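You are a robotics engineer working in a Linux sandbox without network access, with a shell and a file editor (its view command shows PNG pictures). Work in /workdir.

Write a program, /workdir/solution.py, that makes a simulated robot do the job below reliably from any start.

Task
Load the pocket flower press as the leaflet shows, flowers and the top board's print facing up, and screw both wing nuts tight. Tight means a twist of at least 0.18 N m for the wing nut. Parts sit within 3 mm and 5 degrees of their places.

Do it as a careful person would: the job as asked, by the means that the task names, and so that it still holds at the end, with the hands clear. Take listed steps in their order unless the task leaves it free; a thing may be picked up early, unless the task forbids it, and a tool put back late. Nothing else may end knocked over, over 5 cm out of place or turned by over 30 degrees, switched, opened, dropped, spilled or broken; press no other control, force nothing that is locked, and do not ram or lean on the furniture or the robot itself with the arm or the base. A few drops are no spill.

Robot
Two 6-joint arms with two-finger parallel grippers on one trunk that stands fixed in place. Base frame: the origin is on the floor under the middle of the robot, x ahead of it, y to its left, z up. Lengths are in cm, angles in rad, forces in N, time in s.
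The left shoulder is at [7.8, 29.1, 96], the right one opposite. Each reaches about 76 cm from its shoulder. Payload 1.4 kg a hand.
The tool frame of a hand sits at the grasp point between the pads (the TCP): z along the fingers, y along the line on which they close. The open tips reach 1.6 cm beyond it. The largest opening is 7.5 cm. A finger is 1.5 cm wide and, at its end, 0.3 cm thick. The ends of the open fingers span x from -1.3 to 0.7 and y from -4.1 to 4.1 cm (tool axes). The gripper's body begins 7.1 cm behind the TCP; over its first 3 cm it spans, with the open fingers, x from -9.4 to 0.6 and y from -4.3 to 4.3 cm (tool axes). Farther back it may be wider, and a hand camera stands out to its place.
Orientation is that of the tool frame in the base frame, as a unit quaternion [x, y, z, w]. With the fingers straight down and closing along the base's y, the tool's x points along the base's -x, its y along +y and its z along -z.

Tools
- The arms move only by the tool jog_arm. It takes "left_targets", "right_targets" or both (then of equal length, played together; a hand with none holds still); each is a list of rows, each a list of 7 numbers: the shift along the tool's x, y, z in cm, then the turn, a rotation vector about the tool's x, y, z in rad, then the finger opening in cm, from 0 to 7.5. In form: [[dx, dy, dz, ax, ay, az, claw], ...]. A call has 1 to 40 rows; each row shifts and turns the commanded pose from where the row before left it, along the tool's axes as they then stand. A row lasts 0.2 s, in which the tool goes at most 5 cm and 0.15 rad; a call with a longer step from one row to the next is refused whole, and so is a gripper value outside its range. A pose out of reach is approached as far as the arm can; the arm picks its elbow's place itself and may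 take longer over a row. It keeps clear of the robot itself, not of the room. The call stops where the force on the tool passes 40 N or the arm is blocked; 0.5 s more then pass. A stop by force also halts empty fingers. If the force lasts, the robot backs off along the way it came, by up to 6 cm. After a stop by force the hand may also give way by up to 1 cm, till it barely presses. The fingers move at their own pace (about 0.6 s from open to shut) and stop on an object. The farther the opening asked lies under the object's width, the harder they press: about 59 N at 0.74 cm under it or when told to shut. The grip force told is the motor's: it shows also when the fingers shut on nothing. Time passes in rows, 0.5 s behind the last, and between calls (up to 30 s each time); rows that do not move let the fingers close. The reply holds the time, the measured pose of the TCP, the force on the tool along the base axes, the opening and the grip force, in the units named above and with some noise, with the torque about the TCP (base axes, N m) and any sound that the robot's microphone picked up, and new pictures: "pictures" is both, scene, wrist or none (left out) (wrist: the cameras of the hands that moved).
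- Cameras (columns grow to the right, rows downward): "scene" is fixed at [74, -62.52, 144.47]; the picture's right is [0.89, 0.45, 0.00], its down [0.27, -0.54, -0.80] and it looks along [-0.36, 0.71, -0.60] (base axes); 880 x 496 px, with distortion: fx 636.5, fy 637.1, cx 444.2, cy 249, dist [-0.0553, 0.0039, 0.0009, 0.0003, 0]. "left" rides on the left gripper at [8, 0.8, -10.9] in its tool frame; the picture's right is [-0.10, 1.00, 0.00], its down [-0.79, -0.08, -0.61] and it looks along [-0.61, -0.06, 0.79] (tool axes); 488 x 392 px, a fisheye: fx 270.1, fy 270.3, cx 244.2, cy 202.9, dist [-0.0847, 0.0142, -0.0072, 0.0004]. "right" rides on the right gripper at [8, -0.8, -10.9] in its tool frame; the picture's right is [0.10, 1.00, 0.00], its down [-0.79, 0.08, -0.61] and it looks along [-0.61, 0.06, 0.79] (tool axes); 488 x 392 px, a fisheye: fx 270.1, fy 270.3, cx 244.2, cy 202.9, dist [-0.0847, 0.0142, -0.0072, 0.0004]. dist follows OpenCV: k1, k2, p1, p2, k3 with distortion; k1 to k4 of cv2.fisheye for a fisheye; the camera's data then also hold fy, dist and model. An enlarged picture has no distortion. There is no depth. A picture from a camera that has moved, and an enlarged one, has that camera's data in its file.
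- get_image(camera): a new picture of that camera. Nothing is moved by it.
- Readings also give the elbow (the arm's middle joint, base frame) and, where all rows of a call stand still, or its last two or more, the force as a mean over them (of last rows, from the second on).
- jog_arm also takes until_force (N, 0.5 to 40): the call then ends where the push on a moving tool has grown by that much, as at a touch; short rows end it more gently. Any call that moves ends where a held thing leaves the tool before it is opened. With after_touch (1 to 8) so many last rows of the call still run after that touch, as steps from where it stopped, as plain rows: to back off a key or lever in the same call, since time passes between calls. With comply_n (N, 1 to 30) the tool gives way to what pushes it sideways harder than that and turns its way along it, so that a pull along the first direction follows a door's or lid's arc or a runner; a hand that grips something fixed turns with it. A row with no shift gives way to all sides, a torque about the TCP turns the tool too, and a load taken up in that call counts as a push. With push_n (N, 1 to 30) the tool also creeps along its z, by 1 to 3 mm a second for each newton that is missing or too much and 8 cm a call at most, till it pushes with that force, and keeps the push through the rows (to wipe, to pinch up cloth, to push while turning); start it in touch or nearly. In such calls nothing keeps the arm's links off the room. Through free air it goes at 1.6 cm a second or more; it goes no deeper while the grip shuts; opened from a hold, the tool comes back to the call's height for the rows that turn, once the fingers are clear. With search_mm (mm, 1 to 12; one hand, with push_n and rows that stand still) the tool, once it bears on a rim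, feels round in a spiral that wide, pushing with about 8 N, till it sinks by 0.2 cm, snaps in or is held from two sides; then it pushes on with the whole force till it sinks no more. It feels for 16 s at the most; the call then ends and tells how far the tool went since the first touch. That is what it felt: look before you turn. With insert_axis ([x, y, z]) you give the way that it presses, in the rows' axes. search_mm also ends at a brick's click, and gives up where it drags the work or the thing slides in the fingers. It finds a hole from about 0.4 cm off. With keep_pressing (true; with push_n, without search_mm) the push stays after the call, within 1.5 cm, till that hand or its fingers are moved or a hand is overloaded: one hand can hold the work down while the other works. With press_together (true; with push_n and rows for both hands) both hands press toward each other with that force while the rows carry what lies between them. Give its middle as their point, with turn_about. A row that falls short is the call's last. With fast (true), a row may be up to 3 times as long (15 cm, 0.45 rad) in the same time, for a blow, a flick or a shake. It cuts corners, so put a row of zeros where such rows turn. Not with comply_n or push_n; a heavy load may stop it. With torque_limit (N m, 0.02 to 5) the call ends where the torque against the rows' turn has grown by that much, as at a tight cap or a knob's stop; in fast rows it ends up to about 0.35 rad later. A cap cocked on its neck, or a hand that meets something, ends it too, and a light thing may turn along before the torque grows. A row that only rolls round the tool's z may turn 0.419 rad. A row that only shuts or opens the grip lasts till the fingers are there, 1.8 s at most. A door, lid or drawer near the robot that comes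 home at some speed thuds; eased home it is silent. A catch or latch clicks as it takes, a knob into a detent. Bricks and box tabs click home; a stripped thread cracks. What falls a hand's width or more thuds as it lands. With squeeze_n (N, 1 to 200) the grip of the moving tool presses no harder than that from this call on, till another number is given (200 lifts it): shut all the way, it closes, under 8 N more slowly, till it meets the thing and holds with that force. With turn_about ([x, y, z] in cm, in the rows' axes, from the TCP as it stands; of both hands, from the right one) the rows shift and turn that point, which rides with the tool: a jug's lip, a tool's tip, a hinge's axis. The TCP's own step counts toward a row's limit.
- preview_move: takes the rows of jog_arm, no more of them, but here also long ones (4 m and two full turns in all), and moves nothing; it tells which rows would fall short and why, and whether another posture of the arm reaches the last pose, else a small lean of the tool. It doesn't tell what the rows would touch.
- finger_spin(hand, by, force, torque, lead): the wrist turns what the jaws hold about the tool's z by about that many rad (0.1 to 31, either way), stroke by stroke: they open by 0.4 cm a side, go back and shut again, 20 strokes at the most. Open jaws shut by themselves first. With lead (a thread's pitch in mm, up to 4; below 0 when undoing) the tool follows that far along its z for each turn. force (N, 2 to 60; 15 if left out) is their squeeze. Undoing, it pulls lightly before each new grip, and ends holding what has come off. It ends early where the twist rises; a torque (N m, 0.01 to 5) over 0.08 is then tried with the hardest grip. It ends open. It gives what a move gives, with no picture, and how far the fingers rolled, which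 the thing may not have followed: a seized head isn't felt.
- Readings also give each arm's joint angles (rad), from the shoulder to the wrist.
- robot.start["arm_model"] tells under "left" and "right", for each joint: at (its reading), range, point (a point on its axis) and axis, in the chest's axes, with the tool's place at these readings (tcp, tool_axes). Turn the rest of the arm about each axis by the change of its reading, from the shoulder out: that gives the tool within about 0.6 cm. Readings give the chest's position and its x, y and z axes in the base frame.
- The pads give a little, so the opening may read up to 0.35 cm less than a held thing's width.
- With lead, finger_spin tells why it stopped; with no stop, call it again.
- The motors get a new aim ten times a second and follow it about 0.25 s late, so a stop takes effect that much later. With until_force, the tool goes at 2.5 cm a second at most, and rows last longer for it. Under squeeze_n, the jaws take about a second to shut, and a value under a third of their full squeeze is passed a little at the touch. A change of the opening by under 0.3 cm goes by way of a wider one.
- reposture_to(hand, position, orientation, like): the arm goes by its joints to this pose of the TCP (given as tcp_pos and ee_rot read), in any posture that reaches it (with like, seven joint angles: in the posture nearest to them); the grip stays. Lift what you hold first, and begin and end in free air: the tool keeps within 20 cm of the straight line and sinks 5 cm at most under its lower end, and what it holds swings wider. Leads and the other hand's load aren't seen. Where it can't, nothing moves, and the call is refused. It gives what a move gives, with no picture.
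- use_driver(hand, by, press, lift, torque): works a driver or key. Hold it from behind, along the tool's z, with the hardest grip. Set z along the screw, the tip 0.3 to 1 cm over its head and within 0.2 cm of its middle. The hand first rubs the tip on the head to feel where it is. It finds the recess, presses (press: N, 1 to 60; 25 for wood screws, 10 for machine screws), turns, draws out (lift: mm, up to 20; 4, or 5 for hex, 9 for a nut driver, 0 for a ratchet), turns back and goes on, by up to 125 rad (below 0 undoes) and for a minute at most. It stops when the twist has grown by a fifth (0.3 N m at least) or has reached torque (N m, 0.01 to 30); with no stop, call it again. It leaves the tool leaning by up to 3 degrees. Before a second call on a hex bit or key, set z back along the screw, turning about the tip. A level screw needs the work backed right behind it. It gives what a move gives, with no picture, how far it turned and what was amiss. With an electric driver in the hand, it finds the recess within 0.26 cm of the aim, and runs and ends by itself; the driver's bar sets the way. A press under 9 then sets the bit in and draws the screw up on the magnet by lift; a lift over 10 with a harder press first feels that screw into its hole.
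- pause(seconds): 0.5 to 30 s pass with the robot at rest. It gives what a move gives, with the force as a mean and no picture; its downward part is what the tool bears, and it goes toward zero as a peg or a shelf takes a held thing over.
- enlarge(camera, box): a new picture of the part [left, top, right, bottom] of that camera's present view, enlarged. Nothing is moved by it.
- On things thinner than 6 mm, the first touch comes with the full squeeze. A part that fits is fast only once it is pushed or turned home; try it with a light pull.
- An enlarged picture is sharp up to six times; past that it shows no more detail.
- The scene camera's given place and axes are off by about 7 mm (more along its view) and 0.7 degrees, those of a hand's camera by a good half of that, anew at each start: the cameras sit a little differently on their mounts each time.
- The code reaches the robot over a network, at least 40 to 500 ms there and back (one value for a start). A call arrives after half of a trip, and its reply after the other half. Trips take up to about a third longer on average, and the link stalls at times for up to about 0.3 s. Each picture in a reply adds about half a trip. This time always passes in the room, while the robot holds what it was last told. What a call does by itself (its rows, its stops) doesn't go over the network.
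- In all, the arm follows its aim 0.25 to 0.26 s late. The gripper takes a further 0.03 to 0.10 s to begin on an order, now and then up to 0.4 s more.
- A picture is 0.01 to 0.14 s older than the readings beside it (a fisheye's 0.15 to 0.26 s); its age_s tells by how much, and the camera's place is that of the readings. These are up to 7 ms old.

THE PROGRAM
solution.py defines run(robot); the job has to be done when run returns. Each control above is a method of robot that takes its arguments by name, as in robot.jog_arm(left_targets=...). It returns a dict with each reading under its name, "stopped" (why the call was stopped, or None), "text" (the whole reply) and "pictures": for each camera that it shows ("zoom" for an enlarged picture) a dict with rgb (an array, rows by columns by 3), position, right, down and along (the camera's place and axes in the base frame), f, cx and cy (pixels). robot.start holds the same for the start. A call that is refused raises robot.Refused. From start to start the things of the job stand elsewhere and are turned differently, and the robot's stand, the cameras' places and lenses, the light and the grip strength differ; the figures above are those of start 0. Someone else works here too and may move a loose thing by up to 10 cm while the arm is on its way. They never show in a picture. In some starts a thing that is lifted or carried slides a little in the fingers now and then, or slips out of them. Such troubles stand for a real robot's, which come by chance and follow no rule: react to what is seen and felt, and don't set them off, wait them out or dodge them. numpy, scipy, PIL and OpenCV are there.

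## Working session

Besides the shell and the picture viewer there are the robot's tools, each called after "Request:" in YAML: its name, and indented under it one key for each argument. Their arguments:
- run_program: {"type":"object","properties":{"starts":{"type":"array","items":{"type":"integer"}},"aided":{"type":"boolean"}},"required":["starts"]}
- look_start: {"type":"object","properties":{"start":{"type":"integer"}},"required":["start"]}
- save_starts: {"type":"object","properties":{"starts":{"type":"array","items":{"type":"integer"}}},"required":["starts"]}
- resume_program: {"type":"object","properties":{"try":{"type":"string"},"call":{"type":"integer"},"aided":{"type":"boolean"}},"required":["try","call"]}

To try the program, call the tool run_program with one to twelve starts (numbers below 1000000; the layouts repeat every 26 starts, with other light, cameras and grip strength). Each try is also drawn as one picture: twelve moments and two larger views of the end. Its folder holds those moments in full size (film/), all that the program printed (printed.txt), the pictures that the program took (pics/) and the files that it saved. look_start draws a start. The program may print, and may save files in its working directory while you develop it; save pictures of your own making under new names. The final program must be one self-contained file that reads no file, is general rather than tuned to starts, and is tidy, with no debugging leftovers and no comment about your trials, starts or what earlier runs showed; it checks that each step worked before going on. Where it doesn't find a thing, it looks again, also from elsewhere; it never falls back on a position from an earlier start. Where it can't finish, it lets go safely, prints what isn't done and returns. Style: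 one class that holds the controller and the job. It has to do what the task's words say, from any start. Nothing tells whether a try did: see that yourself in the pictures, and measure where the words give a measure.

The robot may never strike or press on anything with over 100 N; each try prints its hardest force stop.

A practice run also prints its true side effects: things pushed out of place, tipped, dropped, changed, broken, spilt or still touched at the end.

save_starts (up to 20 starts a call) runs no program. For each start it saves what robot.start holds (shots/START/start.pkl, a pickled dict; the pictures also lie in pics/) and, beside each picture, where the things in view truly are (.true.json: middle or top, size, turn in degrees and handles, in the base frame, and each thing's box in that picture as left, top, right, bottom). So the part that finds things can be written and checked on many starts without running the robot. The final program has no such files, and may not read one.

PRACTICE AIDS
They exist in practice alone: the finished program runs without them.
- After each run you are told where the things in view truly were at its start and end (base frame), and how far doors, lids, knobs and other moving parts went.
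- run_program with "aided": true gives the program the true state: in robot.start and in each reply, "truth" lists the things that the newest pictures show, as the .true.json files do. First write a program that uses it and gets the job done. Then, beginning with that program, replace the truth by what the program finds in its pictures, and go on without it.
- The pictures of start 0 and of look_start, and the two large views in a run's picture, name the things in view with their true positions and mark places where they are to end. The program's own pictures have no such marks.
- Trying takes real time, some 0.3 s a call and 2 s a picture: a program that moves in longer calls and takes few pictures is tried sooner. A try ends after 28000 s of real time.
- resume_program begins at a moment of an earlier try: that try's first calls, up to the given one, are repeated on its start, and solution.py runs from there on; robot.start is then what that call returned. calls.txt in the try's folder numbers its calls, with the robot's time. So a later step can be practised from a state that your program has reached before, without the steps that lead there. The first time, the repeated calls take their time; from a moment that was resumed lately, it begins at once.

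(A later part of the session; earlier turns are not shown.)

Request:
run_program:
  starts: [19,6,23]
  aided: true

```text
start 19: the program ran to its end; ended at 405 s after 200 calls; force stops 0; side effects: none; picture: runs/013_start19/film.png
truly, at the start (base frame, cm): pocket press base middle [44.4, 6.8, 78.9], turned -34.0 degrees; fern blotter middle [68.8, -0.8, 77.8], turned -71.0 degrees; vent card middle [52.2, 14.9, 77.8], turned -45.0 degrees; daisy blotter middle [36.3, 33.0, 77.8], turned -50.0 degrees; vent card middle [31.2, 1.5, 77.8], turned -36.0 degrees; top board middle [44.6, 37.2, 78.1], turned -45.0 degrees; thick washer middle [48.1, -13.7, 78.0], turned -11.0 degrees; thick washer middle [53.6, -14.8, 78.0], turned -11.0 degrees; wing nut middle [49.0, -9.4, 77.7], turned -11.0 degrees; wing nut middle [53.7, -11.3, 77.7], turned -179.0 degrees; drying rest middle [31.2, 1.5, 76.8], turned -36.0 degrees; waxed sheet middle [26.9, 24.0, 76.0], turned 135.0 degrees; drying rest middle [36.3, 33.0, 76.8], turned -50.0 degrees; drying rest middle [52.2, 14.9, 76.8], turned -45.0 degrees; drying rest middle [44.6, 37.2, 76.8], turned -45.0 degrees; peg board middle [51.3, -12.1, 77.0], turned -11.0 degrees
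truly, at the end (base frame, cm): pocket press base middle [44.2, 7.1, 78.9], turned -34.0 degrees; fern blotter middle [44.2, 7.2, 78.4], turned -34.0 degrees; vent card middle [44.2, 7.2, 78.8], turned -34.0 degrees; daisy blotter middle [44.2, 7.2, 79.2], turned -34.0 degrees; vent card middle [44.2, 7.2, 79.6], turned -34.0 degrees; top board middle [44.3, 7.1, 80.3], turned -33.0 degrees; thick washer middle [48.1, -13.7, 78.0], turned -11.0 degrees; thick washer middle [53.6, -14.8, 78.0], turned -11.0 degrees; wing nut middle [49.0, -9.4, 77.7], turned -11.0 degrees; wing nut middle [53.7, -11.3, 77.7], turned -179.0 degrees; paper cup middle [30.9, 49.4, 80.5], turned 135.0 degrees; petal card middle [44.2, 51.2, 76.1], turned 133.0 degrees; drying rest middle [44.6, 37.2, 76.8], turned -45.0 degrees; drying rest middle [36.3, 33.0, 76.8], turned -50.0 degrees; grass seed head middle [49.1, 59.6, 76.1], turned 135.0 degrees; marigold petal middle [51.3, 63.2, 76.1], turned 135.0 degrees
CP card0 20    >> 33 jog_arm ['stopped in row 8 (left hand): the held thing left the tool; the commanded pose is now the measured one']
33 take fern True p45 r0 s27 b6.3 w 3.36 [0.05 0.01 0.03]
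34   see_card False [0. 0. 0. 0. 0. 0.] 3.36
39   locate (43.66 6.74 78.20 | 0.0 -0.0 -33.8) (43.76 6.82 78.20 | 0.0 -0.0 -33.8)
39   on False plain q0.81 [1.4 0.3 -5.1 -0.2 0.7 0.1] top [0.0 0.0 0.0] moved [0.4 1.2 -0.0]
   >> 54 jog_arm ['stopped in row 8 (left hand): the held thing left the tool; the commanded pose is now the measured one']
54 take fern True p33 r0 s0 b6.3 w 3.58 [ 0.24 -0.01  0.34]
55   see_card False [0. 0. 0. 0. 0. 0.] 3.58
60   locate (43.76 6.82 78.20 | 0.0 -0.0 -33.8) (43.58 6.61 78.20 | 0.0 -0.0 -34.1)
60   on False plain q0.80 [1.4 0.2 -5.1 -0.1 0.6 0.1] top [0.0 0.0 0.0] moved [-0.3 -2.7 -0.3]
74 take fern True p30 r0 s0 b6.3 w 5.18 [-0.52 -0.12 -0.89]
75   see_card True [ 0.71 -0.02  0.74  0.25 -1.22 -1.21] 5.18
77   see_card True [ 0.02  0.05 -0.55  0.03  4.53  0.34] 5.18
86   lower True [-0.4 -0.4 0.1 -0.2 0.2 0.1] q0.79 settle 6 [0.4 -0.1] holes [-2.3 1.5 -12.8] [-2.3 1.2 -12.7]
90   on True fern q0.87 [-1.2 1.0 0.7 0.1 0.0 -0.1] top [-0.6 1.0 -0.1] moved [-1.8 -0.3 0.1]
CP card1 90 96 take vent True p9 r0 s0 b2.5 w 5.16 [-0.03 -0.07 -0.09]
102   lower True [-0.2 1.4 1.6 -0.4 -1.1 0.0] q0.81 settle 0 [0.2 -0.2] holes [-1.3 1.4 -12.3] [-1.3 0.9 -13.2]
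106   on True plain q0.77 [1.3 0.8 0.4 0.1 0.8 0.0] top [0.5 0.8 0.1] moved [-0.8 2.0 0.2]
CP card2 106 114 take daisy True p9 r0 s0 b2.5 w 5.16 [0.15 0.08 0.01]
122   lower True [-0.6 -0.1 0.6 -0.2 -0.6 0.0] q0.76 settle 2 [-0.1 -0.4] holes [-1.3 1.7 -13.9] [-1.4 1.7 -16.0]
126   on True daisy q0.80 [0.2 0.8 1.0 -0.2 1.0 -0.0] top [-0.2 0.7 0.0] moved [-1.0 0.4 -0.0]
CP card3 126 134 take vent True p9 r0 s0 b2.5 w 5.16 [-0.03 -0.1   0.15]
137   see_card True [-0.02 -0.03 -0.09 -0.45  2.36 -0.13] 5.16
143   lower True [0.4 0.0 1.2 -0.3 -0.8 -0.0] q0.83 settle 3 [-0.5 -0.1] holes [-0.9 1.3 -12.4] [-0.9 1.1 -14.1]
147   on True plain q0.82 [-0.4 0.9 0.5 -0.3 0.5 -0.1] top [-0.1 0.8 -0.0] moved [-0.4 0.5 -0.1]
CP card4 147 153 take board True p9 r0 s0 b2.5 w 5.16 [ 0.14  0.17 -0.02]
166   lower True [-0.6 -0.8 1.1 -0.1 -0.3 -0.0] q0.81 settle 7 [-1.3 0.3] holes [-0.9 0.6 -15.0] [-0.9 1.3 -14.9]
170   on False plain q0.75 [0.6 0.5 0.9 0.4 0.6 -0.0] top [-0.1 0.8 -0.0] moved [-0.4 0.5 0.3]
200 UNFINISHED the board was not found
cpu 79 calls 200 clock 405

start 6: the program ran to its end; ended at 314 s after 148 calls; force stops 0; side effects: none; picture: runs/013_start6/film.png
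truly, at the start (base frame, cm): pocket press base middle [46.9, 19.2, 78.9], turned -42.0 degrees; fern blotter middle [65.9, 10.7, 77.8], turned -41.0 degrees; vent card middle [53.7, 24.7, 77.8], turned -45.0 degrees; daisy blotter middle [40.2, 42.0, 77.8], turned -48.0 degrees; vent card middle [40.3, 13.7, 77.8], turned -47.0 degrees; top board middle [44.8, 50.3, 78.1], turned -50.0 degrees; thick washer middle [49.4, 1.3, 78.0], turned -38.0 degrees; thick washer middle [53.8, -2.2, 78.0], turned -38.0 degrees; wing nut middle [52.2, 4.8, 77.7], turned -38.0 degrees; wing nut middle [56.6, 1.3, 77.7], turned -38.0 degrees; waxed sheet middle [30.4, 34.6, 76.0], turned 135.0 degrees; drying rest middle [40.3, 13.7, 76.8], turned -47.0 degrees; drying rest middle [53.7, 24.7, 76.8], turned -45.0 degrees; drying rest middle [44.8, 50.3, 76.8], turned -50.0 degrees; peg board middle [53.0, 1.3, 77.0], turned -38.0 degrees; paper cup middle [34.5, 60.0, 80.5], turned 135.0 degrees
truly, at the end (base frame, cm): pocket press base middle [46.6, 19.4, 78.9], turned -42.0 degrees; fern blotter middle [46.7, 19.4, 78.4], turned -42.0 degrees; vent card middle [46.7, 19.4, 79.6], turned -42.0 degrees; daisy blotter middle [46.6, 19.3, 79.2], turned -42.0 degrees; vent card middle [46.6, 19.3, 78.8], turned -42.0 degrees; top board middle [46.6, 19.4, 80.3], turned -42.0 degrees; thick washer middle [49.4, 1.3, 78.0], turned -38.0 degrees; thick washer middle [53.8, -2.2, 78.0], turned -38.0 degrees; wing nut middle [52.2, 4.8, 77.7], turned -38.0 degrees; wing nut middle [56.6, 1.3, 77.7], turned -38.0 degrees; drying rest middle [40.3, 13.7, 76.8], turned -47.0 degrees; drying rest middle [53.7, 24.7, 76.8], turned -45.0 degrees; waxed sheet middle [30.4, 34.6, 76.0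], turned 135.0 degrees; peg board middle [53.0, 1.3, 77.0], turned -38.0 degrees; drying rest middle [65.9, 10.7, 76.8], turned -41.0 degrees; press leaflet middle [73.7, 27.2, 88.4], turned -38.0 degrees
CP card0 20 34 take fern True p24 r0 s0 b7.0 w 5.18 [-0.11  0.    0.08]
40   locate (46.41 18.74 78.20 | 0.0 -0.0 -42.1) (46.53 18.71 78.20 | 0.0 -0.0 -42.0)
42   see_card True [-0.01 -0.   -0.28  0.06  2.43 -0.01] 5.18
49   see_card True [-0.02 -0.04  0.49  8.05  0.41 -0.12] 5.18
49   lower False [3.8 -1.6 -4.8 -0.3 0.2 -0.2] q0.83 settle 4 [-0.6 0.2] holes [3.3 0.9 3.5] [3.3 0.6 4.4]
58   lower True [0.5 -0.4 -0.9 -0.0 0.2 0.0] q0.78 settle 3 [-0.3 -0.1] holes [-1.6 -1.1 -16.3] [-1.6 -1.6 -16.6]
62   on True fern q0.89 [-0.9 0.6 0.5 0.2 0.1 -0.1] top [-0.4 0.6 -0.1] moved [0.3 -1.9 -0.1]
CP card1 62 71 take vent True p9 r0 s0 b2.5 w 5.15 [0.07 0.02 0.06]
82   lower True [-1.2 1.2 -0.4 -0.5 -0.1 0.1] q0.85 settle 5 [0.3 0.3] holes [-1.3 -0.5 -13.6] [-1.3 -1.0 -14.6]
86   on True plain q0.80 [1.1 -0.8 -0.8 -0.2 0.5 -0.0] top [-0.1 -0.8 -0.0] moved [-1.8 0.4 -0.1]
CP card2 86 94 take daisy True p9 r0 s0 b2.5 w 5.18 [ 0.01 -0.    0.13]
103   lower True [-0.2 0.6 -0.2 -0.4 -0.6 0.0] q0.75 settle 3 [-0.1 -0.0] holes [-1.1 -0.2 -13.6] [-1.1 -0.5 -14.5]
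107   on True daisy q0.81 [1.3 -0.1 0.1 -0.1 0.9 -0.1] top [0.2 -0.1 -0.1] moved [-0.6 0.2 -0.1]
CP card3 107 113 take vent True p9 r0 s0 b2.5 w 5.18 [-0.11  0.16  0.12]
123   lower True [-0.6 0.7 0.3 -0.3 -0.3 0.0] q0.81 settle 4 [0.1 -0.3] holes [-0.8 0.4 -14.8] [-0.8 -0.1 -16.0]
127   on True plain q0.80 [1.4 0.6 -0.5 -0.1 0.5 0.0] top [0.2 0.6 0.0] moved [-0.7 -0.2 -0.0]
CP card4 127 136 take board True p9 r0 s0 b2.5 w 5.18 [-0.04 -0.05  0.06]
139   see_card True [ 0.03  0.   -0.35  0.39  4.03  0.14] 5.18
144   see_card True [-0.02  0.01  0.19  0.34 -5.32  0.04] 5.18
144   lower True [0.1 -0.5 0.3 -0.3 -0.5 -0.1] q0.81 settle 2 [0.2 -0.1] holes [-0.4 -0.1 -18.3] [-0.9 -0.4 -6.5]
148   on True board q0.80 [-0.7 0.5 -0.0 -0.3 0.2 -0.2] top [-0.7 0.5 -0.2] moved [-0.6 0.1 0.1]
CP stacked 148 cpu 28 calls 148 clock 313

start 23: the program ran to its end; ended at 371 s after 163 calls; force stops 0; side effects: none; picture: runs/013_start23/film.png
truly, at the start (base frame, cm): pocket press base middle [48.6, 3.3, 78.9], turned -39.0 degrees; fern blotter middle [67.1, -13.5, 77.8], turned -43.0 degrees; vent card middle [52.3, 12.6, 77.8], turned -43.0 degrees; daisy blotter middle [39.1, 29.2, 77.8], turned -53.0 degrees; vent card middle [40.6, -4.1, 77.8], turned -45.0 degrees; top board middle [46.1, 35.0, 78.1], turned -41.0 degrees; thick washer middle [50.4, -16.8, 78.0], turned -29.0 degrees; thick washer middle [55.3, -19.5, 78.0], turned -29.0 degrees; wing nut middle [52.6, -13.0, 77.7], turned -29.0 degrees; wing nut middle [57.5, -15.7, 77.7], turned -29.0 degrees; waxed sheet middle [30.4, 20.5, 76.0], turned 135.0 degrees; drying rest middle [39.1, 29.2, 76.8], turned -53.0 degrees; drying rest middle [52.3, 12.6, 76.8], turned -43.0 degrees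; drying rest middle [46.1, 35.0, 76.8], turned -41.0 degrees; peg board middle [54.0, -16.2, 77.0], turned -29.0 degrees; paper cup middle [34.5, 45.8, 80.5], turned 135.0 degrees
truly, at the end (base frame, cm): pocket press base middle [48.2, 3.6, 78.9], turned -39.0 degrees; fern blotter middle [48.3, 3.7, 78.4], turned -39.0 degrees; vent card middle [48.1, 3.6, 79.6], turned -39.0 degrees; daisy blotter middle [48.1, 3.6, 79.2], turned -39.0 degrees; vent card middle [48.1, 3.6, 78.8], turned -39.0 degrees; top board middle [46.1, 35.0, 78.1], turned -41.0 degrees; thick washer middle [50.4, -16.8, 78.0], turned -29.0 degrees; thick washer middle [55.3, -19.5, 78.0], turned -29.0 degrees; wing nut middle [52.6, -13.0, 77.7], turned -29.0 degrees; wing nut middle [57.5, -15.7, 77.7], turned -29.0 degrees; paper cup middle [34.5, 45.8, 80.5], turned 135.0 degrees; petal card middle [47.8, 47.7, 76.1], turned 133.0 degrees; drying rest middle [39.1, 29.2, 76.8], turned -53.0 degrees; grass seed head middle [52.7, 56.1, 76.1], turned 135.0 degrees; pressed rosebud middle [51.4, 62.5, 76.1], turned 135.0 degrees; flower stalk middle [36.1, 72.7, 76.8], turned 135.0 degrees
CP card0 24 32 take fern True p51 r0 s0 b7.0 w 5.17 [ 0.14 -0.03  0.17]
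40   lower True [1.5 -1.1 -0.5 -0.2 0.2 0.2] q0.72 settle 2 [0.5 0.4] holes [-3.1 -0.7 -15.1] [-3.1 -0.6 -15.1]
44   on True fern q0.87 [-0.4 1.0 0.2 0.2 0.2 -0.2] top [0.1 1.0 -0.2] moved [-0.7 -2.1 0.2]
CP card1 44 50 take vent True p15 r0 s0 b2.5 w 5.17 [ 0.02 -0.16  0.06]
59   lower True [-0.5 -0.3 0.5 -0.2 -0.1 -0.2] q0.84 settle 3 [-0.2 -0.1] holes [-1.6 0.6 -12.8] [-1.6 1.2 -14.2]
63   on True plain q0.86 [-0.9 -0.6 0.7 -0.1 0.5 -0.2] top [-0.5 -0.6 -0.1] moved [-1.4 -0.4 -0.2]
CP card2 63 70 take daisy True p15 r0 s0 b2.5 w 5.17 [ 0.13  0.07 -0.06]
80   lower True [-0.0 -0.1 0.1 -0.7 -0.5 0.1] q0.74 settle 4 [-0.5 -0.0] holes [-2.0 0.4 -14.0] [-2.0 0.5 -14.9]
84   on True daisy q0.87 [-1.0 0.0 0.5 -0.2 0.9 0.1] top [-0.5 -0.0 0.2] moved [-1.8 -0.0 -0.2]
CP card3 84    >> 90 jog_arm ['stopped in row 8 (left hand): the held thing left the tool; the commanded pose is now the measured one']
90 take vent True p12 r0 s0 b2.5 w 3.33 [ 0.14  0.14 -0.1 ]
91   see_card False [0. 0. 0. 0. 0. 0.] 3.33
96   locate (48.18 3.09 78.20 | 0.0 -0.0 -39.9) (48.27 3.16 78.20 | 0.0 -0.0 -39.8)
96   on False daisy q0.86 [0.1 -0.2 -3.2 -0.2 0.6 0.1] top [-0.5 -0.0 0.2] moved [0.2 1.1 0.1]
104 take vent True p12 r0 s0 b2.5 w 5.17 [0.05 0.09 0.03]
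113   lower False [-0.7 1.8 1.5 -0.2 -0.5 0.1] q0.80 settle 3 [0.0 -0.3] holes [-0.2 0.3 -1.5] [-0.2 0.7 -2.7]
126   see_card True [ 0.01  0.02 -0.15  0.42  2.62 -0.02] 5.17
126   lower True [-0.4 0.1 1.8 -0.2 -0.6 -0.0] q0.79 settle 7 [0.7 0.2] holes [-0.6 -0.2 -11.9] [-0.7 -0.6 -17.8]
130   on True plain q0.83 [-0.9 0.0 0.8 -0.0 0.4 -0.0] top [-0.5 -0.0 0.0] moved [-0.5 -0.6 0.2]
CP card4 130 133 take board False p12 r0 s0 b2.5 w 7.46 None
163 UNFINISHED the board was not found
cpu 77 calls 163 clock 371
```

```bash
cd /workdir; ls; ls src dev runs; wc -l src/*.py dev/harness.py; cat dev/build.sh
```

```text
__pycache__
dev
pics
runs
shots
solution.py
src
start0
dev:
a.png
b.png
build.sh
e1.py
e2.py
e3.py
e4.py
e5.py
e6.py
e7.py
fits.py
harness.py
jt.py
kin.py
leaf.py
lib0.py
lib1.py
lm.py
m0.png
m12.png
m18.png
m24.png
m6.png
mont.py
moves.py
obs.pkl
obs2.pkl
reach.py
t1.py
t10.py
t11.py
t12.py
t13.py
t14.py
t15.py
t16.py
t17.py
t18.py
t19.py
t2.py
t20.py
t21.pkl
t21.py
t22.py
t23.py
t24.py
t25.py
t26.py
t27.py
t28.py
t3.py
t4.py
t5.py
t6.py
t7.py
t8.py
t9.py
t_ik.py
vis.py

runs:
003_start0
004_start0
005_start0
005_start13
005_start3
005_start6
006_start2
006_start21
006_start4
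007_start2
007_start4
008_start2
008_start21
008_start3
008_start6
009_start2
009_start21
010_start2
011_start12
011_start19
011_start2
012_start19
012_start2
013_start19
013_start23
013_start6

src:
a_geom.py
b_cam.py
c_fit.py
d_shapes.py
e_find.py
g_core.py
h_cards.py
  130 src/a_geom.py
   66 src/b_cam.py
  162 src/c_fit.py
   65 src/d_shapes.py
  110 src/e_find.py
  390 src/g_core.py
  235 src/h_cards.py
   55 dev/harness.py
 1213 total
#!/bin/sh
cd /workdir; cat src/[a-y]_*.py dev/harness.py dev/$1.py > solution.py; python -m py_compile solution.py
```

```bash
cd /workdir; cat src/a_geom.py src/b_cam.py src/c_fit.py
```

```text
import itertools
import time
from types import SimpleNamespace as Record

import cv2
import numpy as np
from scipy import ndimage
from scipy.optimize import least_squares
from scipy.spatial.transform import Rotation

UP = np.array([0.0, 0.0, 1.0])
JOINTS = [0, 1, 3, 4, 5, 6]


def unit(v):
    return v / np.maximum(np.linalg.norm(v, axis=-1, keepdims=True), 1e-12)


def wrap(angle, period=2 * np.pi):
    return (angle + period / 2) % period - period / 2


def turn(vector):
    """Rotation matrix of a rotation vector."""
    return cv2.Rodrigues(np.asarray(vector, float))[0]


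def turn_vector(matrix):
    return Rotation.from_matrix(matrix).as_rotvec()


def frame(position=(0, 0, 0), rotation=None):
    pose = np.eye(4)
    pose[:3, 3] = position
    if rotation is not None:
        pose[:3, :3] = rotation
    return pose


def inverse(pose):
    return frame(-pose[:3, :3].T @ pose[:3, 3], pose[:3, :3].T)


def apply(pose, points):
    return np.asarray(points, float) @ pose[:3, :3].T + pose[:3, 3]


def level(position, yaw):
    return frame(position, turn(UP * yaw))


def yaw_of(pose):
    return np.arctan2(pose[1, 0], pose[0, 0])


def shifted(pose, offset):
    return frame(pose[:3, 3] + offset, pose[:3, :3])


def nudged(pose, step):
    return pose @ frame(step[:3], turn(step[3:]))


def step_between(pose, other):
    """The shift and turn, in the first pose's own axes, that lead to the other."""
    step = inverse(pose) @ other
    return np.r_[step[:3, 3], turn_vector(step[:3, :3])]


def difference(goal, pose):
    """The shift and turn, in base axes, that lead from a pose to its goal."""
    return np.r_[goal[:3, 3] - pose[:3, 3], turn_vector(goal[:3, :3] @ pose[:3, :3].T)]


def hand_pose(position, heading=0.0, pitch=0.0, roll=0.0):
    """Tool pose with the fingers down, leaning by `pitch` toward `heading`, the camera behind them."""
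    rotation = turn(UP * heading) @ turn([roll, 0, 0]) @ turn([0, -pitch, 0])
    return frame(position, rotation @ np.diag([-1.0, 1.0, -1.0]))


def angle_about(axis, a, b):
    return np.arctan2(axis @ np.cross(a, b), a @ b - (a @ axis) * (b @ axis))


def arm_geometry(model, chest):
    arm = Record(at=np.array(model["at"])[JOINTS], limits=np.array(model["range"])[JOINTS],
                 points=np.array(model["point"])[JOINTS] + chest, axes=unit(np.array(model["axis"])[JOINTS]),
                 tool=frame(np.array(model["tcp"]) + chest,
                            Rotation.from_matrix(np.array(model["tool_axes"]).T).as_matrix()))
    arm.wrist = arm.points[5] + arm.axes[5] * ((arm.points[4] - arm.points[5]) @ arm.axes[5])
    return arm


def forward(arm, joints, with_jacobian=False):
    pose, points, axes = np.eye(4), [], []
    for point, axis, angle in zip(arm.points, arm.axes, joints - arm.at):
        points.append(apply(pose, point))
        axes.append(pose[:3, :3] @ axis)
        rotation = turn(axis * angle)
        pose = pose @ frame(point - rotation @ point, rotation)
    pose = pose @ arm.tool
    if with_jacobian:
        return pose, np.vstack([np.cross(axes, pose[:3, 3] - np.array(points)).T, np.array(axes).T])
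    return pose


def joints_for(arm, pose):
    """Closed-form joint angles for a tool pose, and how far (rad) they stay from limits and full stretch."""
    (foot, shoulder, elbow, hinge), (swivel, pitch, _, _, tilt, roll) = arm.points[:4], arm.axes
    move = pose @ inverse(arm.tool)
    wrist = apply(move, arm.wrist)
    q1 = angle_about(swivel, arm.wrist - foot, wrist - foot)
    back = turn(-swivel * q1)
    wrist, rotation = foot + back @ (wrist - foot), back @ move[:3, :3]
    tilt_now = unit(np.cross(pitch, rotation @ roll)) * np.sign(tilt @ np.cross(pitch, roll))
    total = angle_about(pitch, tilt, tilt_now)
    lean = turn(pitch * total)
    q5 = angle_about(tilt_now, lean @ roll, rotation @ roll)
    q6 = angle_about(roll, tilt, turn(-tilt * q5) @ lean.T @ rotation @ tilt)
    span = wrist - lean @ (arm.wrist - hinge) - shoulder
    upper, lower = elbow - shoulder, hinge - elbow
    a, b = np.linalg.norm(upper), np.linalg.norm(lower)
    cosine = (span @ span - a * a - b * b) / (2 * a * b)
    bend = np.arccos(np.clip(cosine, -1, 1))
    q3 = bend - angle_about(pitch, upper, lower)
    q2 = angle_about(pitch, upper + turn(pitch * q3) @ lower, span)
    joints = arm.at + [q1, q2, q3, wrap(total - q2 - q3), q5, q6]
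    joints[5] = wrap(joints[5])
    stretch = (0.985 - cosine) * 2
    return joints, min(stretch, np.min(joints - arm.limits[:, 0]), np.min(arm.limits[:, 1] - joints))


def lens(view, x, y):
    """Distorted image-plane coordinates of the ideal ones."""
    r2 = x * x + y * y
    if view.model == "fisheye":
        radius = np.sqrt(r2) + 1e-12
        angle = np.arctan(radius)
        scale = angle * np.polyval([*view.dist[3::-1], 1.0], angle ** 2) / radius
        return x * scale, y * scale
    if view.model == "radial":
        k1, k2, p1, p2, k3 = view.dist
        r2 = np.minimum(r2, 1.5)
        scale = 1 + r2 * (k1 + r2 * (k2 + r2 * k3))
        return (x * scale + 2 * p1 * x * y + p2 * (r2 + 2 * x * x),
                y * scale + 2 * p2 * x * y + p1 * (r2 + 2 * y * y))
    return x, y


def make_view(picture):
    axes = np.column_stack([picture["right"], picture["down"], picture["along"]])
    return Record(pose=frame(picture["position"], Rotation.from_matrix(axes).as_matrix()),
                  focal=np.array([picture["f"], picture.get("fy", picture["f"])]),
                  centre=np.array([picture["cx"], picture["cy"]]), model=picture.get("model"),
                  dist=picture.get("dist"), size=np.array(picture["rgb"].shape[1::-1]),
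                  image=picture["rgb"].astype(np.float32) + 12, hidden=None, rgb=picture["rgb"])


def tones(logarithms):
    """Brightness, redness and yellowness from the logarithms of red, green and blue."""
    return logarithms @ np.float32([[0.25, 1.8, 0.0], [0.5, -1.8, 1.5], [0.25, 0.0, -1.5]])


def project(view, points):
    local = (np.asarray(points, float) - view.pose[:3, 3]) @ view.pose[:3, :3]
    depth = np.maximum(local[..., 2], 1e-3)
    return np.stack(lens(view, local[..., 0] / depth, local[..., 1] / depth), -1) * view.focal + view.centre


def ray(view, pixels):
    wanted = (np.asarray(pixels, float) - view.centre) / view.focal
    ideal = wanted.copy()
    for _ in range(40 if view.model else 0):
        ideal += wanted - np.stack(lens(view, ideal[..., 0], ideal[..., 1]), -1)
    return unit(np.concatenate([ideal, np.ones_like(ideal[..., :1])], -1)) @ view.pose[:3, :3].T


def on_plane(view, pixels, height):
    direction = ray(view, pixels)
    return view.pose[:3, 3] + direction * (height - view.pose[2, 3]) / direction[..., 2:]


def cover(view, corners):
    """Mark the pixels behind a convex body as hidden."""
    corners = np.asarray(corners, float)
    shares = np.linspace(0, 1, 6)[:, None, None, None]
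    points = (shares * corners[:, None] + (1 - shares) * corners[None]).reshape(-1, 3)
    points = points[(points - view.pose[:3, 3]) @ view.pose[:3, 2] > 1]
    if view.hidden is None:
        view.hidden = np.zeros(view.image.shape[:2], np.float32)
    if len(points):
        cv2.fillConvexPoly(view.hidden, cv2.convexHull(np.clip(project(view, points), -8000, 8000).astype(np.int32)), 1.0)


def box(xs, ys, zs):
    return np.array([(x, y, z) for x in xs for y in ys for z in zs], float)


# An outline is an array of rows: point (3), tangent (3), outward direction (3), plain band behind it (cm), weight.
def line(start, end, outward, band=0.0, weight=1.0, spacing=0.25):
    start, end = np.asarray(start, float), np.asarray(end, float)
    count = max(2, int(np.linalg.norm(end - start) / spacing))
    points = start + np.outer((np.arange(count) + 0.5) / count, end - start)
    return np.hstack([points, np.tile([*unit(end - start), *outward, band, weight], (count, 1))])


def arc(centre, radius, count, band=0.0, weight=1.0, sense=1, facing=None, limit=0.15):
    """A level circle, or the part of it that faces one way; sense -1 makes it the rim of a hole."""
    angles = (np.arange(count) + 0.5) * 2 * np.pi / count
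    radial = np.column_stack([np.cos(angles), np.sin(angles), np.zeros(count)])
    rows = np.hstack([centre + radius * radial, np.cross(UP, radial), sense * radial, np.tile([band, weight], (count, 1))])
    return rows if facing is None else rows[radial[:, :2] @ unit(facing[:2]) > limit]


def cylinder_sides(eye, foot, radius, height, weight=1.0, spacing=0.2):
    side = unit(np.cross(UP, eye - foot))
    return np.vstack([line(foot + s * side * radius, foot + s * side * radius + UP * height, s * side, 0, weight, spacing)
                      for s in (1, -1)])


def slab(eye, length, width, thickness, bevel, band=0.3, spacing=0.25):
    """Edges of a bevelled plate whose top face is centred on the origin."""
    edges = []
    for outward, half, along in (((1, 0, 0), length / 2, width), ((-1, 0, 0), length / 2, width),
                                 ((0, 1, 0), width / 2, length), ((0, -1, 0), width / 2, length)):
        outward = np.array(outward, float)
        reach, slant = np.cross(UP, outward) * (along / 2 - 0.2), (eye @ outward - half) / max(eye[2], 1.0)
        crest, shoulder = outward * (half - bevel), outward * half - UP * bevel
        foot = crest - UP * thickness if slant > 1 else outward * half - UP * (thickness - bevel)
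        if slant * thickness > 0.1:
            parts = [(foot, 0.0, 0.7), (crest, band, 0.5)]
        else:
            parts = [(foot if slant > 0 else shoulder if slant > -1 else crest, band, 1.0)]
        edges += [line(at - reach, at + reach, outward, plain, weight, spacing * (1.0 if along < 8 else 1.5)) for at, plain, weight in parts]
    return np.vstack(edges)


def unhidden(outline, eye, low, high):
    """The outline without the points that a box hides."""
    way = eye - outline[:, :3]
    crossings = (np.array([low, high])[:, None] - outline[:, :3]) / np.where(np.abs(way) < 1e-6, 1e-6, way)
    return outline[np.maximum(crossings.min(0).max(1), 0.0) >= crossings.max(0).min(1)]


def moved(outline, pose):
    rotation = pose[:3, :3].T
    return np.hstack([apply(pose, outline[:, :3]), outline[:, 3:6] @ rotation, outline[:, 6:9] @ rotation, outline[:, 9:]])


def sample(image, pixels):
    pixels = np.asarray(pixels, np.float32)
    flat = pixels.reshape(-1, pixels.shape[-2], 2)
    values = cv2.remap(image, flat[..., 0], flat[..., 1], cv2.INTER_LINEAR, borderMode=cv2.BORDER_REPLICATE)
    return values.reshape(pixels.shape[:-1] + image.shape[2:])


def edge_profiles(view, outline, pose, reach):
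    """Edge strength across each outline point, and how the point moves across its edge with pose and focal length."""
    def pixels(points, at=pose):
        return project(view, apply(at, points))

    points = outline[:, :3]
    here = pixels(points)
    tangent = unit(pixels(points + 0.01 * outline[:, 3:6]) - here)
    normal = tangent[:, ::-1] * [1, -1]
    scale = np.sum((pixels(points + 0.01 * outline[:, 6:9]) - here) * normal, 1) / 0.01
    normal *= np.where(scale < 0, -1, 1)[:, None]
    seen = np.all((here > 3) & (here < view.size - 4), 1)
    if view.hidden is not None:
        seen &= sample(view.hidden, here[None])[0] < 0.05
    if seen.sum() < 4:
        return None
    slopes = np.column_stack([np.sum((pixels(points, nudged(pose, step)) - here) * normal, 1) / 1e-3
                              for step in np.eye(6) * 1e-3] + [np.sum((here - view.centre) * normal, 1)])
    here, tangent, normal, scale, slopes, outline = (a[seen] for a in (here, tangent, normal, scale, slopes, outline))
    margin = 16
    offsets = np.arange(-reach - margin, reach + margin + 1)
    grid = here[:, None] + normal[:, None] * offsets[None, :, None]
    profile = np.mean([sample(view.image, grid + tangent[:, None] * k) for k in (-2, -1, 0, 1, 2)], 0)
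    change = ndimage.gaussian_filter1d(profile, 1.0, axis=1, order=1)
    surround = ndimage.gaussian_filter1d(profile, 4.0, axis=1)
    contrast = np.linalg.norm(tones(change / surround), axis=2)
    steepness = contrast * surround.mean(2)
    strength = contrast ** 2 / (contrast ** 2 + 0.03 ** 2)
    if view.hidden is not None:
        strength *= sample(view.hidden, grid) < 0.05
    total = np.cumsum(strength, 1)
    band = np.clip(outline[:, 9] * np.abs(scale), 2, margin - 5).astype(int)[:, None]
    index = np.arange(margin, margin + 2 * reach + 1)[None].repeat(len(here), 0)
    behind = (np.take_along_axis(total, index - 4, 1) - np.take_along_axis(total, index - 4 - band, 1)) / band
    merit = strength[:, margin:-margin] * (1 - np.minimum(1.5 * behind, 0.9) * (outline[:, 9:10] > 0))
    left, middle, right = (steepness[:, margin + k:steepness.shape[1] - margin + k] for k in (-1, 0, 1))
    merit = np.where((middle >= left) & (middle > right), merit, 0.0)
    exact = offsets[margin:-margin] + 0.5 * (right - left) / np.maximum(2 * middle - left - right, 1e-9)
    best = np.argsort(-merit, 1)[:, :5]
    return slopes, np.take_along_axis(exact, best, 1), np.take_along_axis(merit, best, 1), outline


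def solve_edges(slopes, offsets, merit, weight, information, pull, draws):
    """The pose step that puts most outline points on edges: random small sets, then reweighted least squares."""
    count = len(slopes)

    def support(steps, width):
        miss = offsets[None] - (steps @ slopes.T)[:, :, None]
        near = merit[None] * np.exp(-0.5 * (miss / width) ** 2)
        pick = near.argmax(2)
        return near.max(2), offsets[np.arange(count)[None], pick]

    def score(steps, width):
        return support(steps, width)[0] @ weight - 0.5 * np.einsum("ki,ij,kj->k", steps - pull, information, steps - pull)

    def refined(steps):
        for width in (2.5, 2.0, 1.5, 1.2, 1.0, 0.8, 0.8):
            near, target = support(steps, width)
            weighted = (near * weight)[:, :, None] * slopes[None]
            normal = weighted.transpose(0, 2, 1) @ slopes + information
            steps = np.linalg.solve(normal, (np.einsum("kni,kn->ki", weighted, target) + information @ pull)[..., None])[..., 0]
        best = np.argmax(score(steps, 1.0))
        near, target = support(steps[best:best + 1], 1.2)
        return steps[best], near[0], target[0] - slopes @ steps[best], normal[best]

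    def drawn(size, chance, step, held):
        """The best steps that meet `size` random edges each, otherwise held near `step`."""
        rows, columns = np.divmod(random.choice(chance.size, (draws, size), p=chance.ravel() / chance.sum()), merit.shape[1])
        a = slopes[rows]
        right = np.einsum("kni,kn->ki", a, offsets[rows, columns]) + information @ pull + held @ step
        steps = np.linalg.solve(a.transpose(0, 2, 1) @ a + information + held, right[..., None])[..., 0]
        return np.vstack([step, steps[np.argsort(-score(steps, 2.0))[:20]]])

    if not draws:
        return refined(np.zeros((1, 6)))
    random = np.random.default_rng(0)
    leverage = np.einsum("ni,ij,nj->n", slopes, np.linalg.inv(slopes.T @ slopes + information), slopes)
    chance = merit ** 3 * leverage[:, None] + 1e-12
    step, near, miss, normal = refined(drawn(7, chance, np.zeros(6), np.zeros((6, 6))))
    for size, hold in ((2, 0.01), (4, 0.002)):
        unmet = np.abs(offsets - (slopes @ step)[:, None]) > 2
        step, near, miss, normal = refined(drawn(size, chance * (0.1 + unmet), step, hold * normal))
    return step, near, miss, normal


def fit_shape(views, shape, guess, spread, reaches=(24, 8, 4)):
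    """Fit a shape's outline to pictures. `spread` holds the guess's doubt along and about the shape's own axes.

    Returns the pose, the share of the outline that lies on edges, the remaining doubt and the matched edges.
    """
    information, pose = np.diag(1 / np.square(spread)), guess
    for reach in reaches:
        outlines = [shape(apply(inverse(pose), view.pose[:3, 3])) for view in views]
        parts = [part for part in (edge_profiles(*pair, pose, reach) for pair in zip(views, outlines)) if part]
        if not parts:
            return Record(pose=guess, quality=0.0, shown=0.0, doubt=np.array(spread, float))
        slopes, offsets, merit, outline = (np.concatenate(a) for a in zip(*parts))
        pull, weight = step_between(pose, guess), outline[:, 10]
        step, near, miss, normal = solve_edges(slopes[:, :6], offsets, merit, weight, information, pull, 700 if reach > 5 else 0)
        pose = nudged(pose, step)
    return Record(pose=pose, quality=near @ weight / weight.sum(), shown=len(outline) / sum(map(len, outlines)),
                  doubt=np.sqrt(np.diag(np.linalg.inv(normal))), outline=outline, near=near, miss=miss, slopes=slopes)
```

```bash
cd /workdir; cat src/d_shapes.py src/e_find.py
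```

```text
# The kit's measures in cm. Each shape's origin is the middle of its top face, x along its length.
TABLE = 76.0
LENGTH, WIDTH = 16.0, 5.2
HOLE_X, HOLE_RADIUS = 6.6, 0.385
BASE_TOP, BASE_PLATE, BOLT_HEIGHT, BOLT_RADIUS = 2.2, 1.4, 3.6, 0.3
REST_HEIGHT = 1.6
THICKNESS = {"fern": 0.4, "vent": 0.4, "daisy": 0.4, "board": 1.0}
FACES = {"fern": "fern", "vent": "plain", "daisy": "daisy", "board": "board"}
LAYERS = ["fern", "vent", "daisy", "vent", "board"]
WOOD_BEVEL, CARD_BEVEL = 0.1, 0.02


def bolt_shape(eye, x, bare_from=0.0, weight=2.0):
    foot = np.array([x, 0.0, bare_from])
    tip = np.array([x, 0.0, BOLT_HEIGHT])
    away = tip - eye
    steep = abs(away[2]) > np.hypot(*away[:2])
    edges = [arc(tip - UP * 0.1, BOLT_RADIUS, 20, 0, weight, facing=away) if steep
             else arc(tip, BOLT_RADIUS - 0.1, 16, 0, weight, facing=away, limit=0.4)]
    if np.hypot(*away[:2]) > 0.12 * abs(away[2]) and bare_from < BOLT_HEIGHT - 0.3:
        edges.append(cylinder_sides(eye, foot, BOLT_RADIUS, BOLT_HEIGHT - 0.1 - bare_from, weight / 2))
    return np.vstack(edges)


def press_shape(eye, top=np.eye(4), lid=True):
    """The base with its feet and bolts, and a stack on it whose top face lies at `top`."""
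    stack = top[2, 3]
    plate = slab(eye - UP * stack, LENGTH, WIDTH, BASE_PLATE + stack, WOOD_BEVEL if stack < 0.1 or stack > 2 else CARD_BEVEL)
    upper = plate[:, 2] > -0.15
    feet = np.vstack([moved(slab(eye - foot, 2.2, 7.2, BASE_TOP - BASE_PLATE, WOOD_BEVEL, 0.2), frame(foot))
                      for foot in (np.array([x, 0.0, -BASE_PLATE]) for x in (-HOLE_X, HOLE_X))])
    feet = unhidden(feet, eye, (-8.15, -2.75, -BASE_PLATE - 0.1), (8.15, 2.75, stack)) * np.r_[np.ones(10), 0.7]
    return np.vstack([moved(plate[upper & lid], top), moved(plate[~upper], frame(UP * stack)), feet]
                     + [bolt_shape(eye, x, stack) for x in (-HOLE_X, HOLE_X)])


def card_shape(eye, thickness=0.4, holes=(-HOLE_X, HOLE_X)):
    rims = [arc(np.array([x, 0.0, 0.0]), HOLE_RADIUS, 20, 0, 1.5, sense=-1) for x in holes]
    return np.vstack([slab(eye, LENGTH, WIDTH, thickness, WOOD_BEVEL if thickness > 0.5 else CARD_BEVEL), *rims])


def finger_shape(opening):
    """The fingers' outline in the tool frame, as the hand's camera sees it."""
    edges = []
    for side in (1, -1):
        def at(x, out, z):
            return x, side * (opening / 2 + out), z
        edges += [line(at(0.7, 0.215, 0.8), at(0.7, 0.5, -0.8), (0, side, 0), 0.0, 1, 0.11),
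                  line(at(0.7, 0.69, -1.6), at(0.7, 2.02, -4.8), (0, side, 0), 0.3, 1, 0.19),
                  line(at(-1.346, 0, 0.8), at(-3.689, 0, -2.8), (0, -side, 0), 0.0, 1, 0.15),
                  line(at(0.7, -0.05, 1.17), at(0.7, 0.2, 1.17), (0, 0, 1), 0.0, 1, 0.049)]
    return np.vstack(edges)


def hand_bodies(opening, margin):
    """Convex bodies in the tool frame that enclose the fingers and the gripper's front."""
    bodies = [box((-9.4, 0.7), (-6.3, 6.3), (-6.3 + margin, -11.0))]
    for side in (1, -1):
        inner = opening / 2 - margin
        rings = [box((-back - margin, 0.7 + margin), (side * inner, side * (opening / 2 + out + margin)), (z,))
                 for back, out, z in ((0.7, 0.3, 1.5 + margin), (2.8, 0.6, -1.3), (6.0, 2.3, -5.2), (7.0, 2.3, -7.0))]
        bodies += [np.vstack(pair) for pair in zip(rings, rings[1:])]
    return bodies


def top_down(view, pose, xs, ys):
    """The picture as it falls on the xy plane of `pose` (rows along y), and where it is valid."""
    points = apply(pose, np.dstack([*np.meshgrid(xs, ys), np.zeros((len(ys), len(xs)))]))
    pixels = project(view, points)
    valid = np.all((pixels > 1) & (pixels < view.size - 2), -1) & ((points - view.pose[:3, 3]) @ view.pose[:3, 2] > 1)
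    if view.hidden is not None:
        valid &= sample(view.hidden, pixels) < 0.05
    return tones(np.log(sample(view.image, pixels))), valid


def find_plates(view, middle, radius, length, width, grain=0.2, slack=0.2, count=10):
    """Level poses of plain-bordered rectangles round `middle`, best first, each with its score."""
    axis = np.arange(-radius, radius + grain / 2, grain)
    image, valid = top_down(view, frame(middle), axis, axis)
    valid = cv2.erode(valid.astype(np.float32), np.ones((5, 5)))
    image = cv2.GaussianBlur(image, (0, 0), 0.7)
    gy, gx = np.gradient(image, axis=(0, 1))
    xx, xy, yy = ((a * b).sum(2) for a, b in ((gx, gx), (gx, gy), (gy, gy)))
    usual = cv2.GaussianBlur(np.sqrt(xx + yy) * valid, (0, 0), 4 / grain) / (cv2.GaussianBlur(valid, (0, 0), 4 / grain) + 1e-6)
    floor = (0.5 * usual) ** 2 + 1e-5
    layers = np.dstack([xx, xy, yy, floor])
    size, cells = len(axis), lambda cm: max(1, int(round(cm / grain)))
    best, best_yaw = np.zeros((size, size), np.float32), np.zeros((size, size), np.float32)

    def pair(edge, busy, span, gap):
        """Scores of two parallel edges that run along the rows, `gap` apart, with plain bands inside them."""
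        edge, calm = (cv2.blur(a, (cells(span) | 1, 1)) for a in (edge, 1 - busy))
        calm = cv2.blur(calm, (1, cells(0.4) | 1))
        sides = [cv2.dilate(edge * np.roll(calm, s * cells(0.7), 0), np.ones((2 * cells(slack + 0.01 * gap) + 1, 1))) for s in (1, -1)]
        return np.roll(sides[0], -cells(gap / 2), 0), np.roll(sides[1], cells(gap / 2), 0)

    for yaw in np.radians(np.arange(-90, 90, 3)):
        spin = cv2.getRotationMatrix2D(((size - 1) / 2, (size - 1) / 2), np.degrees(yaw), 1.0)
        xx, xy, yy, floor = cv2.split(cv2.warpAffine(layers, spin, (size, size)))
        shown = cv2.warpAffine(valid, spin, (size, size))
        c, s = np.float32(np.cos(yaw)), np.float32(np.sin(yaw))
        along = c * c * xx + 2 * c * s * xy + s * s * yy
        across, floor = xx + yy - along, floor + 1e-9
        busy = (xx + yy) / (xx + yy + floor) * shown + 0.4 * (1 - shown)
        blind = 0.3 * (1 - shown)
        sides = pair(across / (across + 3 * along + floor) * shown + blind, busy, length - 1.5, width)
        ends = pair((along / (along + 3 * across + floor) * shown + blind).T.copy(), busy.T.copy(), width - 1.2, length)
        score = np.maximum(sides[0] * sides[1], 0) ** 0.3 * np.maximum(ends[0] * ends[1], 0).T ** 0.2
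        score = cv2.warpAffine(score, spin, (size, size), flags=cv2.WARP_INVERSE_MAP | cv2.INTER_LINEAR)
        score = cv2.blur(score, (2 * cells(slack) + 1,) * 2)
        best_yaw[score > best] = yaw
        best = np.maximum(best, score)
    x, y = np.meshgrid(axis, axis)
    best[np.hypot(x, y) > radius - length / 2] = 0
    found = []
    while len(found) < count and best.max() > 0:
        at = np.unravel_index(best.argmax(), best.shape)
        yaw = best_yaw[at]
        found.append(Record(pose=level(middle + np.array([x[at], y[at], 0]), yaw), score=float(best[at])))
        dx, dy = x - x[at], y - y[at]
        best[(np.abs(dx * np.cos(yaw) + dy * np.sin(yaw)) < length / 2) & (np.abs(dy * np.cos(yaw) - dx * np.sin(yaw)) < width * 0.75)] = 0
    return found


def print_shares(view, pose):
    """How much of a plate's face is greener, yellower or browner than its own border, and the border's tones."""
    xs, ys = np.arange(-5.4, 5.5, 0.1), np.arange(-2.3, 2.31, 0.1)
    patch, valid = top_down(view, pose, xs, ys)
    rim = np.abs(ys) > 2.05
    valid = valid[~rim] & valid[rim].all(0)
    if valid.mean() < 0.3:
        return None
    border = ndimage.median_filter(np.median(patch[rim], 0), (11, 1), mode="nearest")
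    light, red, yellow = (patch[~rim] - border)[valid].T
    return Record(green=np.mean((red < -0.3) & (light < -0.15)), yellow=np.mean((yellow > 0.7) & (red > 0)),
                  brown=np.mean((light < -0.2) & (red > 0.1) & (np.abs(yellow) < 0.7)),
                  plain=np.mean((np.abs(red) < 0.15) & (np.abs(yellow) < 0.2)), border=np.median(border, 0))


def plate_shape(kind):
    return press_shape if kind == "press" else (lambda eye: card_shape(eye, THICKNESS[kind]))


def face_kind(view, pose):
    """Which print a plate's face bears; "plain" for bare wood or card."""
    face = print_shares(view, pose)
    if face is None:
        return None
    if face.green > 0.22:
        return "fern"
    if face.yellow > 0.05 and face.border[2] < 0.25:
        return "daisy"
    if face.border[2] > 0.12:
        return "board" if face.brown > 0.14 else "plain" if face.plain > 0.88 else None
    return None


def marks_seen(fit):
    """The share of a fit's holes or bolts that lies on edges."""
    marks = fit.outline[:, 10] > 1 if fit.quality else np.zeros(0, bool)
    return fit.near[marks].mean() if marks.any() else 0.0


def identify(view, guess, spread):
    """Name and place the plate that lies about at `guess`, or return None."""
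    fits = {kind: fit_shape([view], plate_shape(kind), guess, spread, (10, 4, 3)) for kind in ("press", "vent", "board")}
    best = max(fits, key=lambda kind: fits[kind].quality + 0.3 * marks_seen(fits[kind]))
    face = face_kind(view, fits[best].pose)
    kind = ("press" if best == "press" else "vent") if face == "plain" else face
    fit = fits.get(kind, fits["vent"])
    if kind is None or marks_seen(fit) < 0.6 or fit.quality < (0.55 if kind == "vent" else 0.42):
        return None
    return Record(kind=kind, pose=fit.pose, merit=(fit.quality + marks_seen(fit)) * min(1.0, 0.5 + fit.shown))
```

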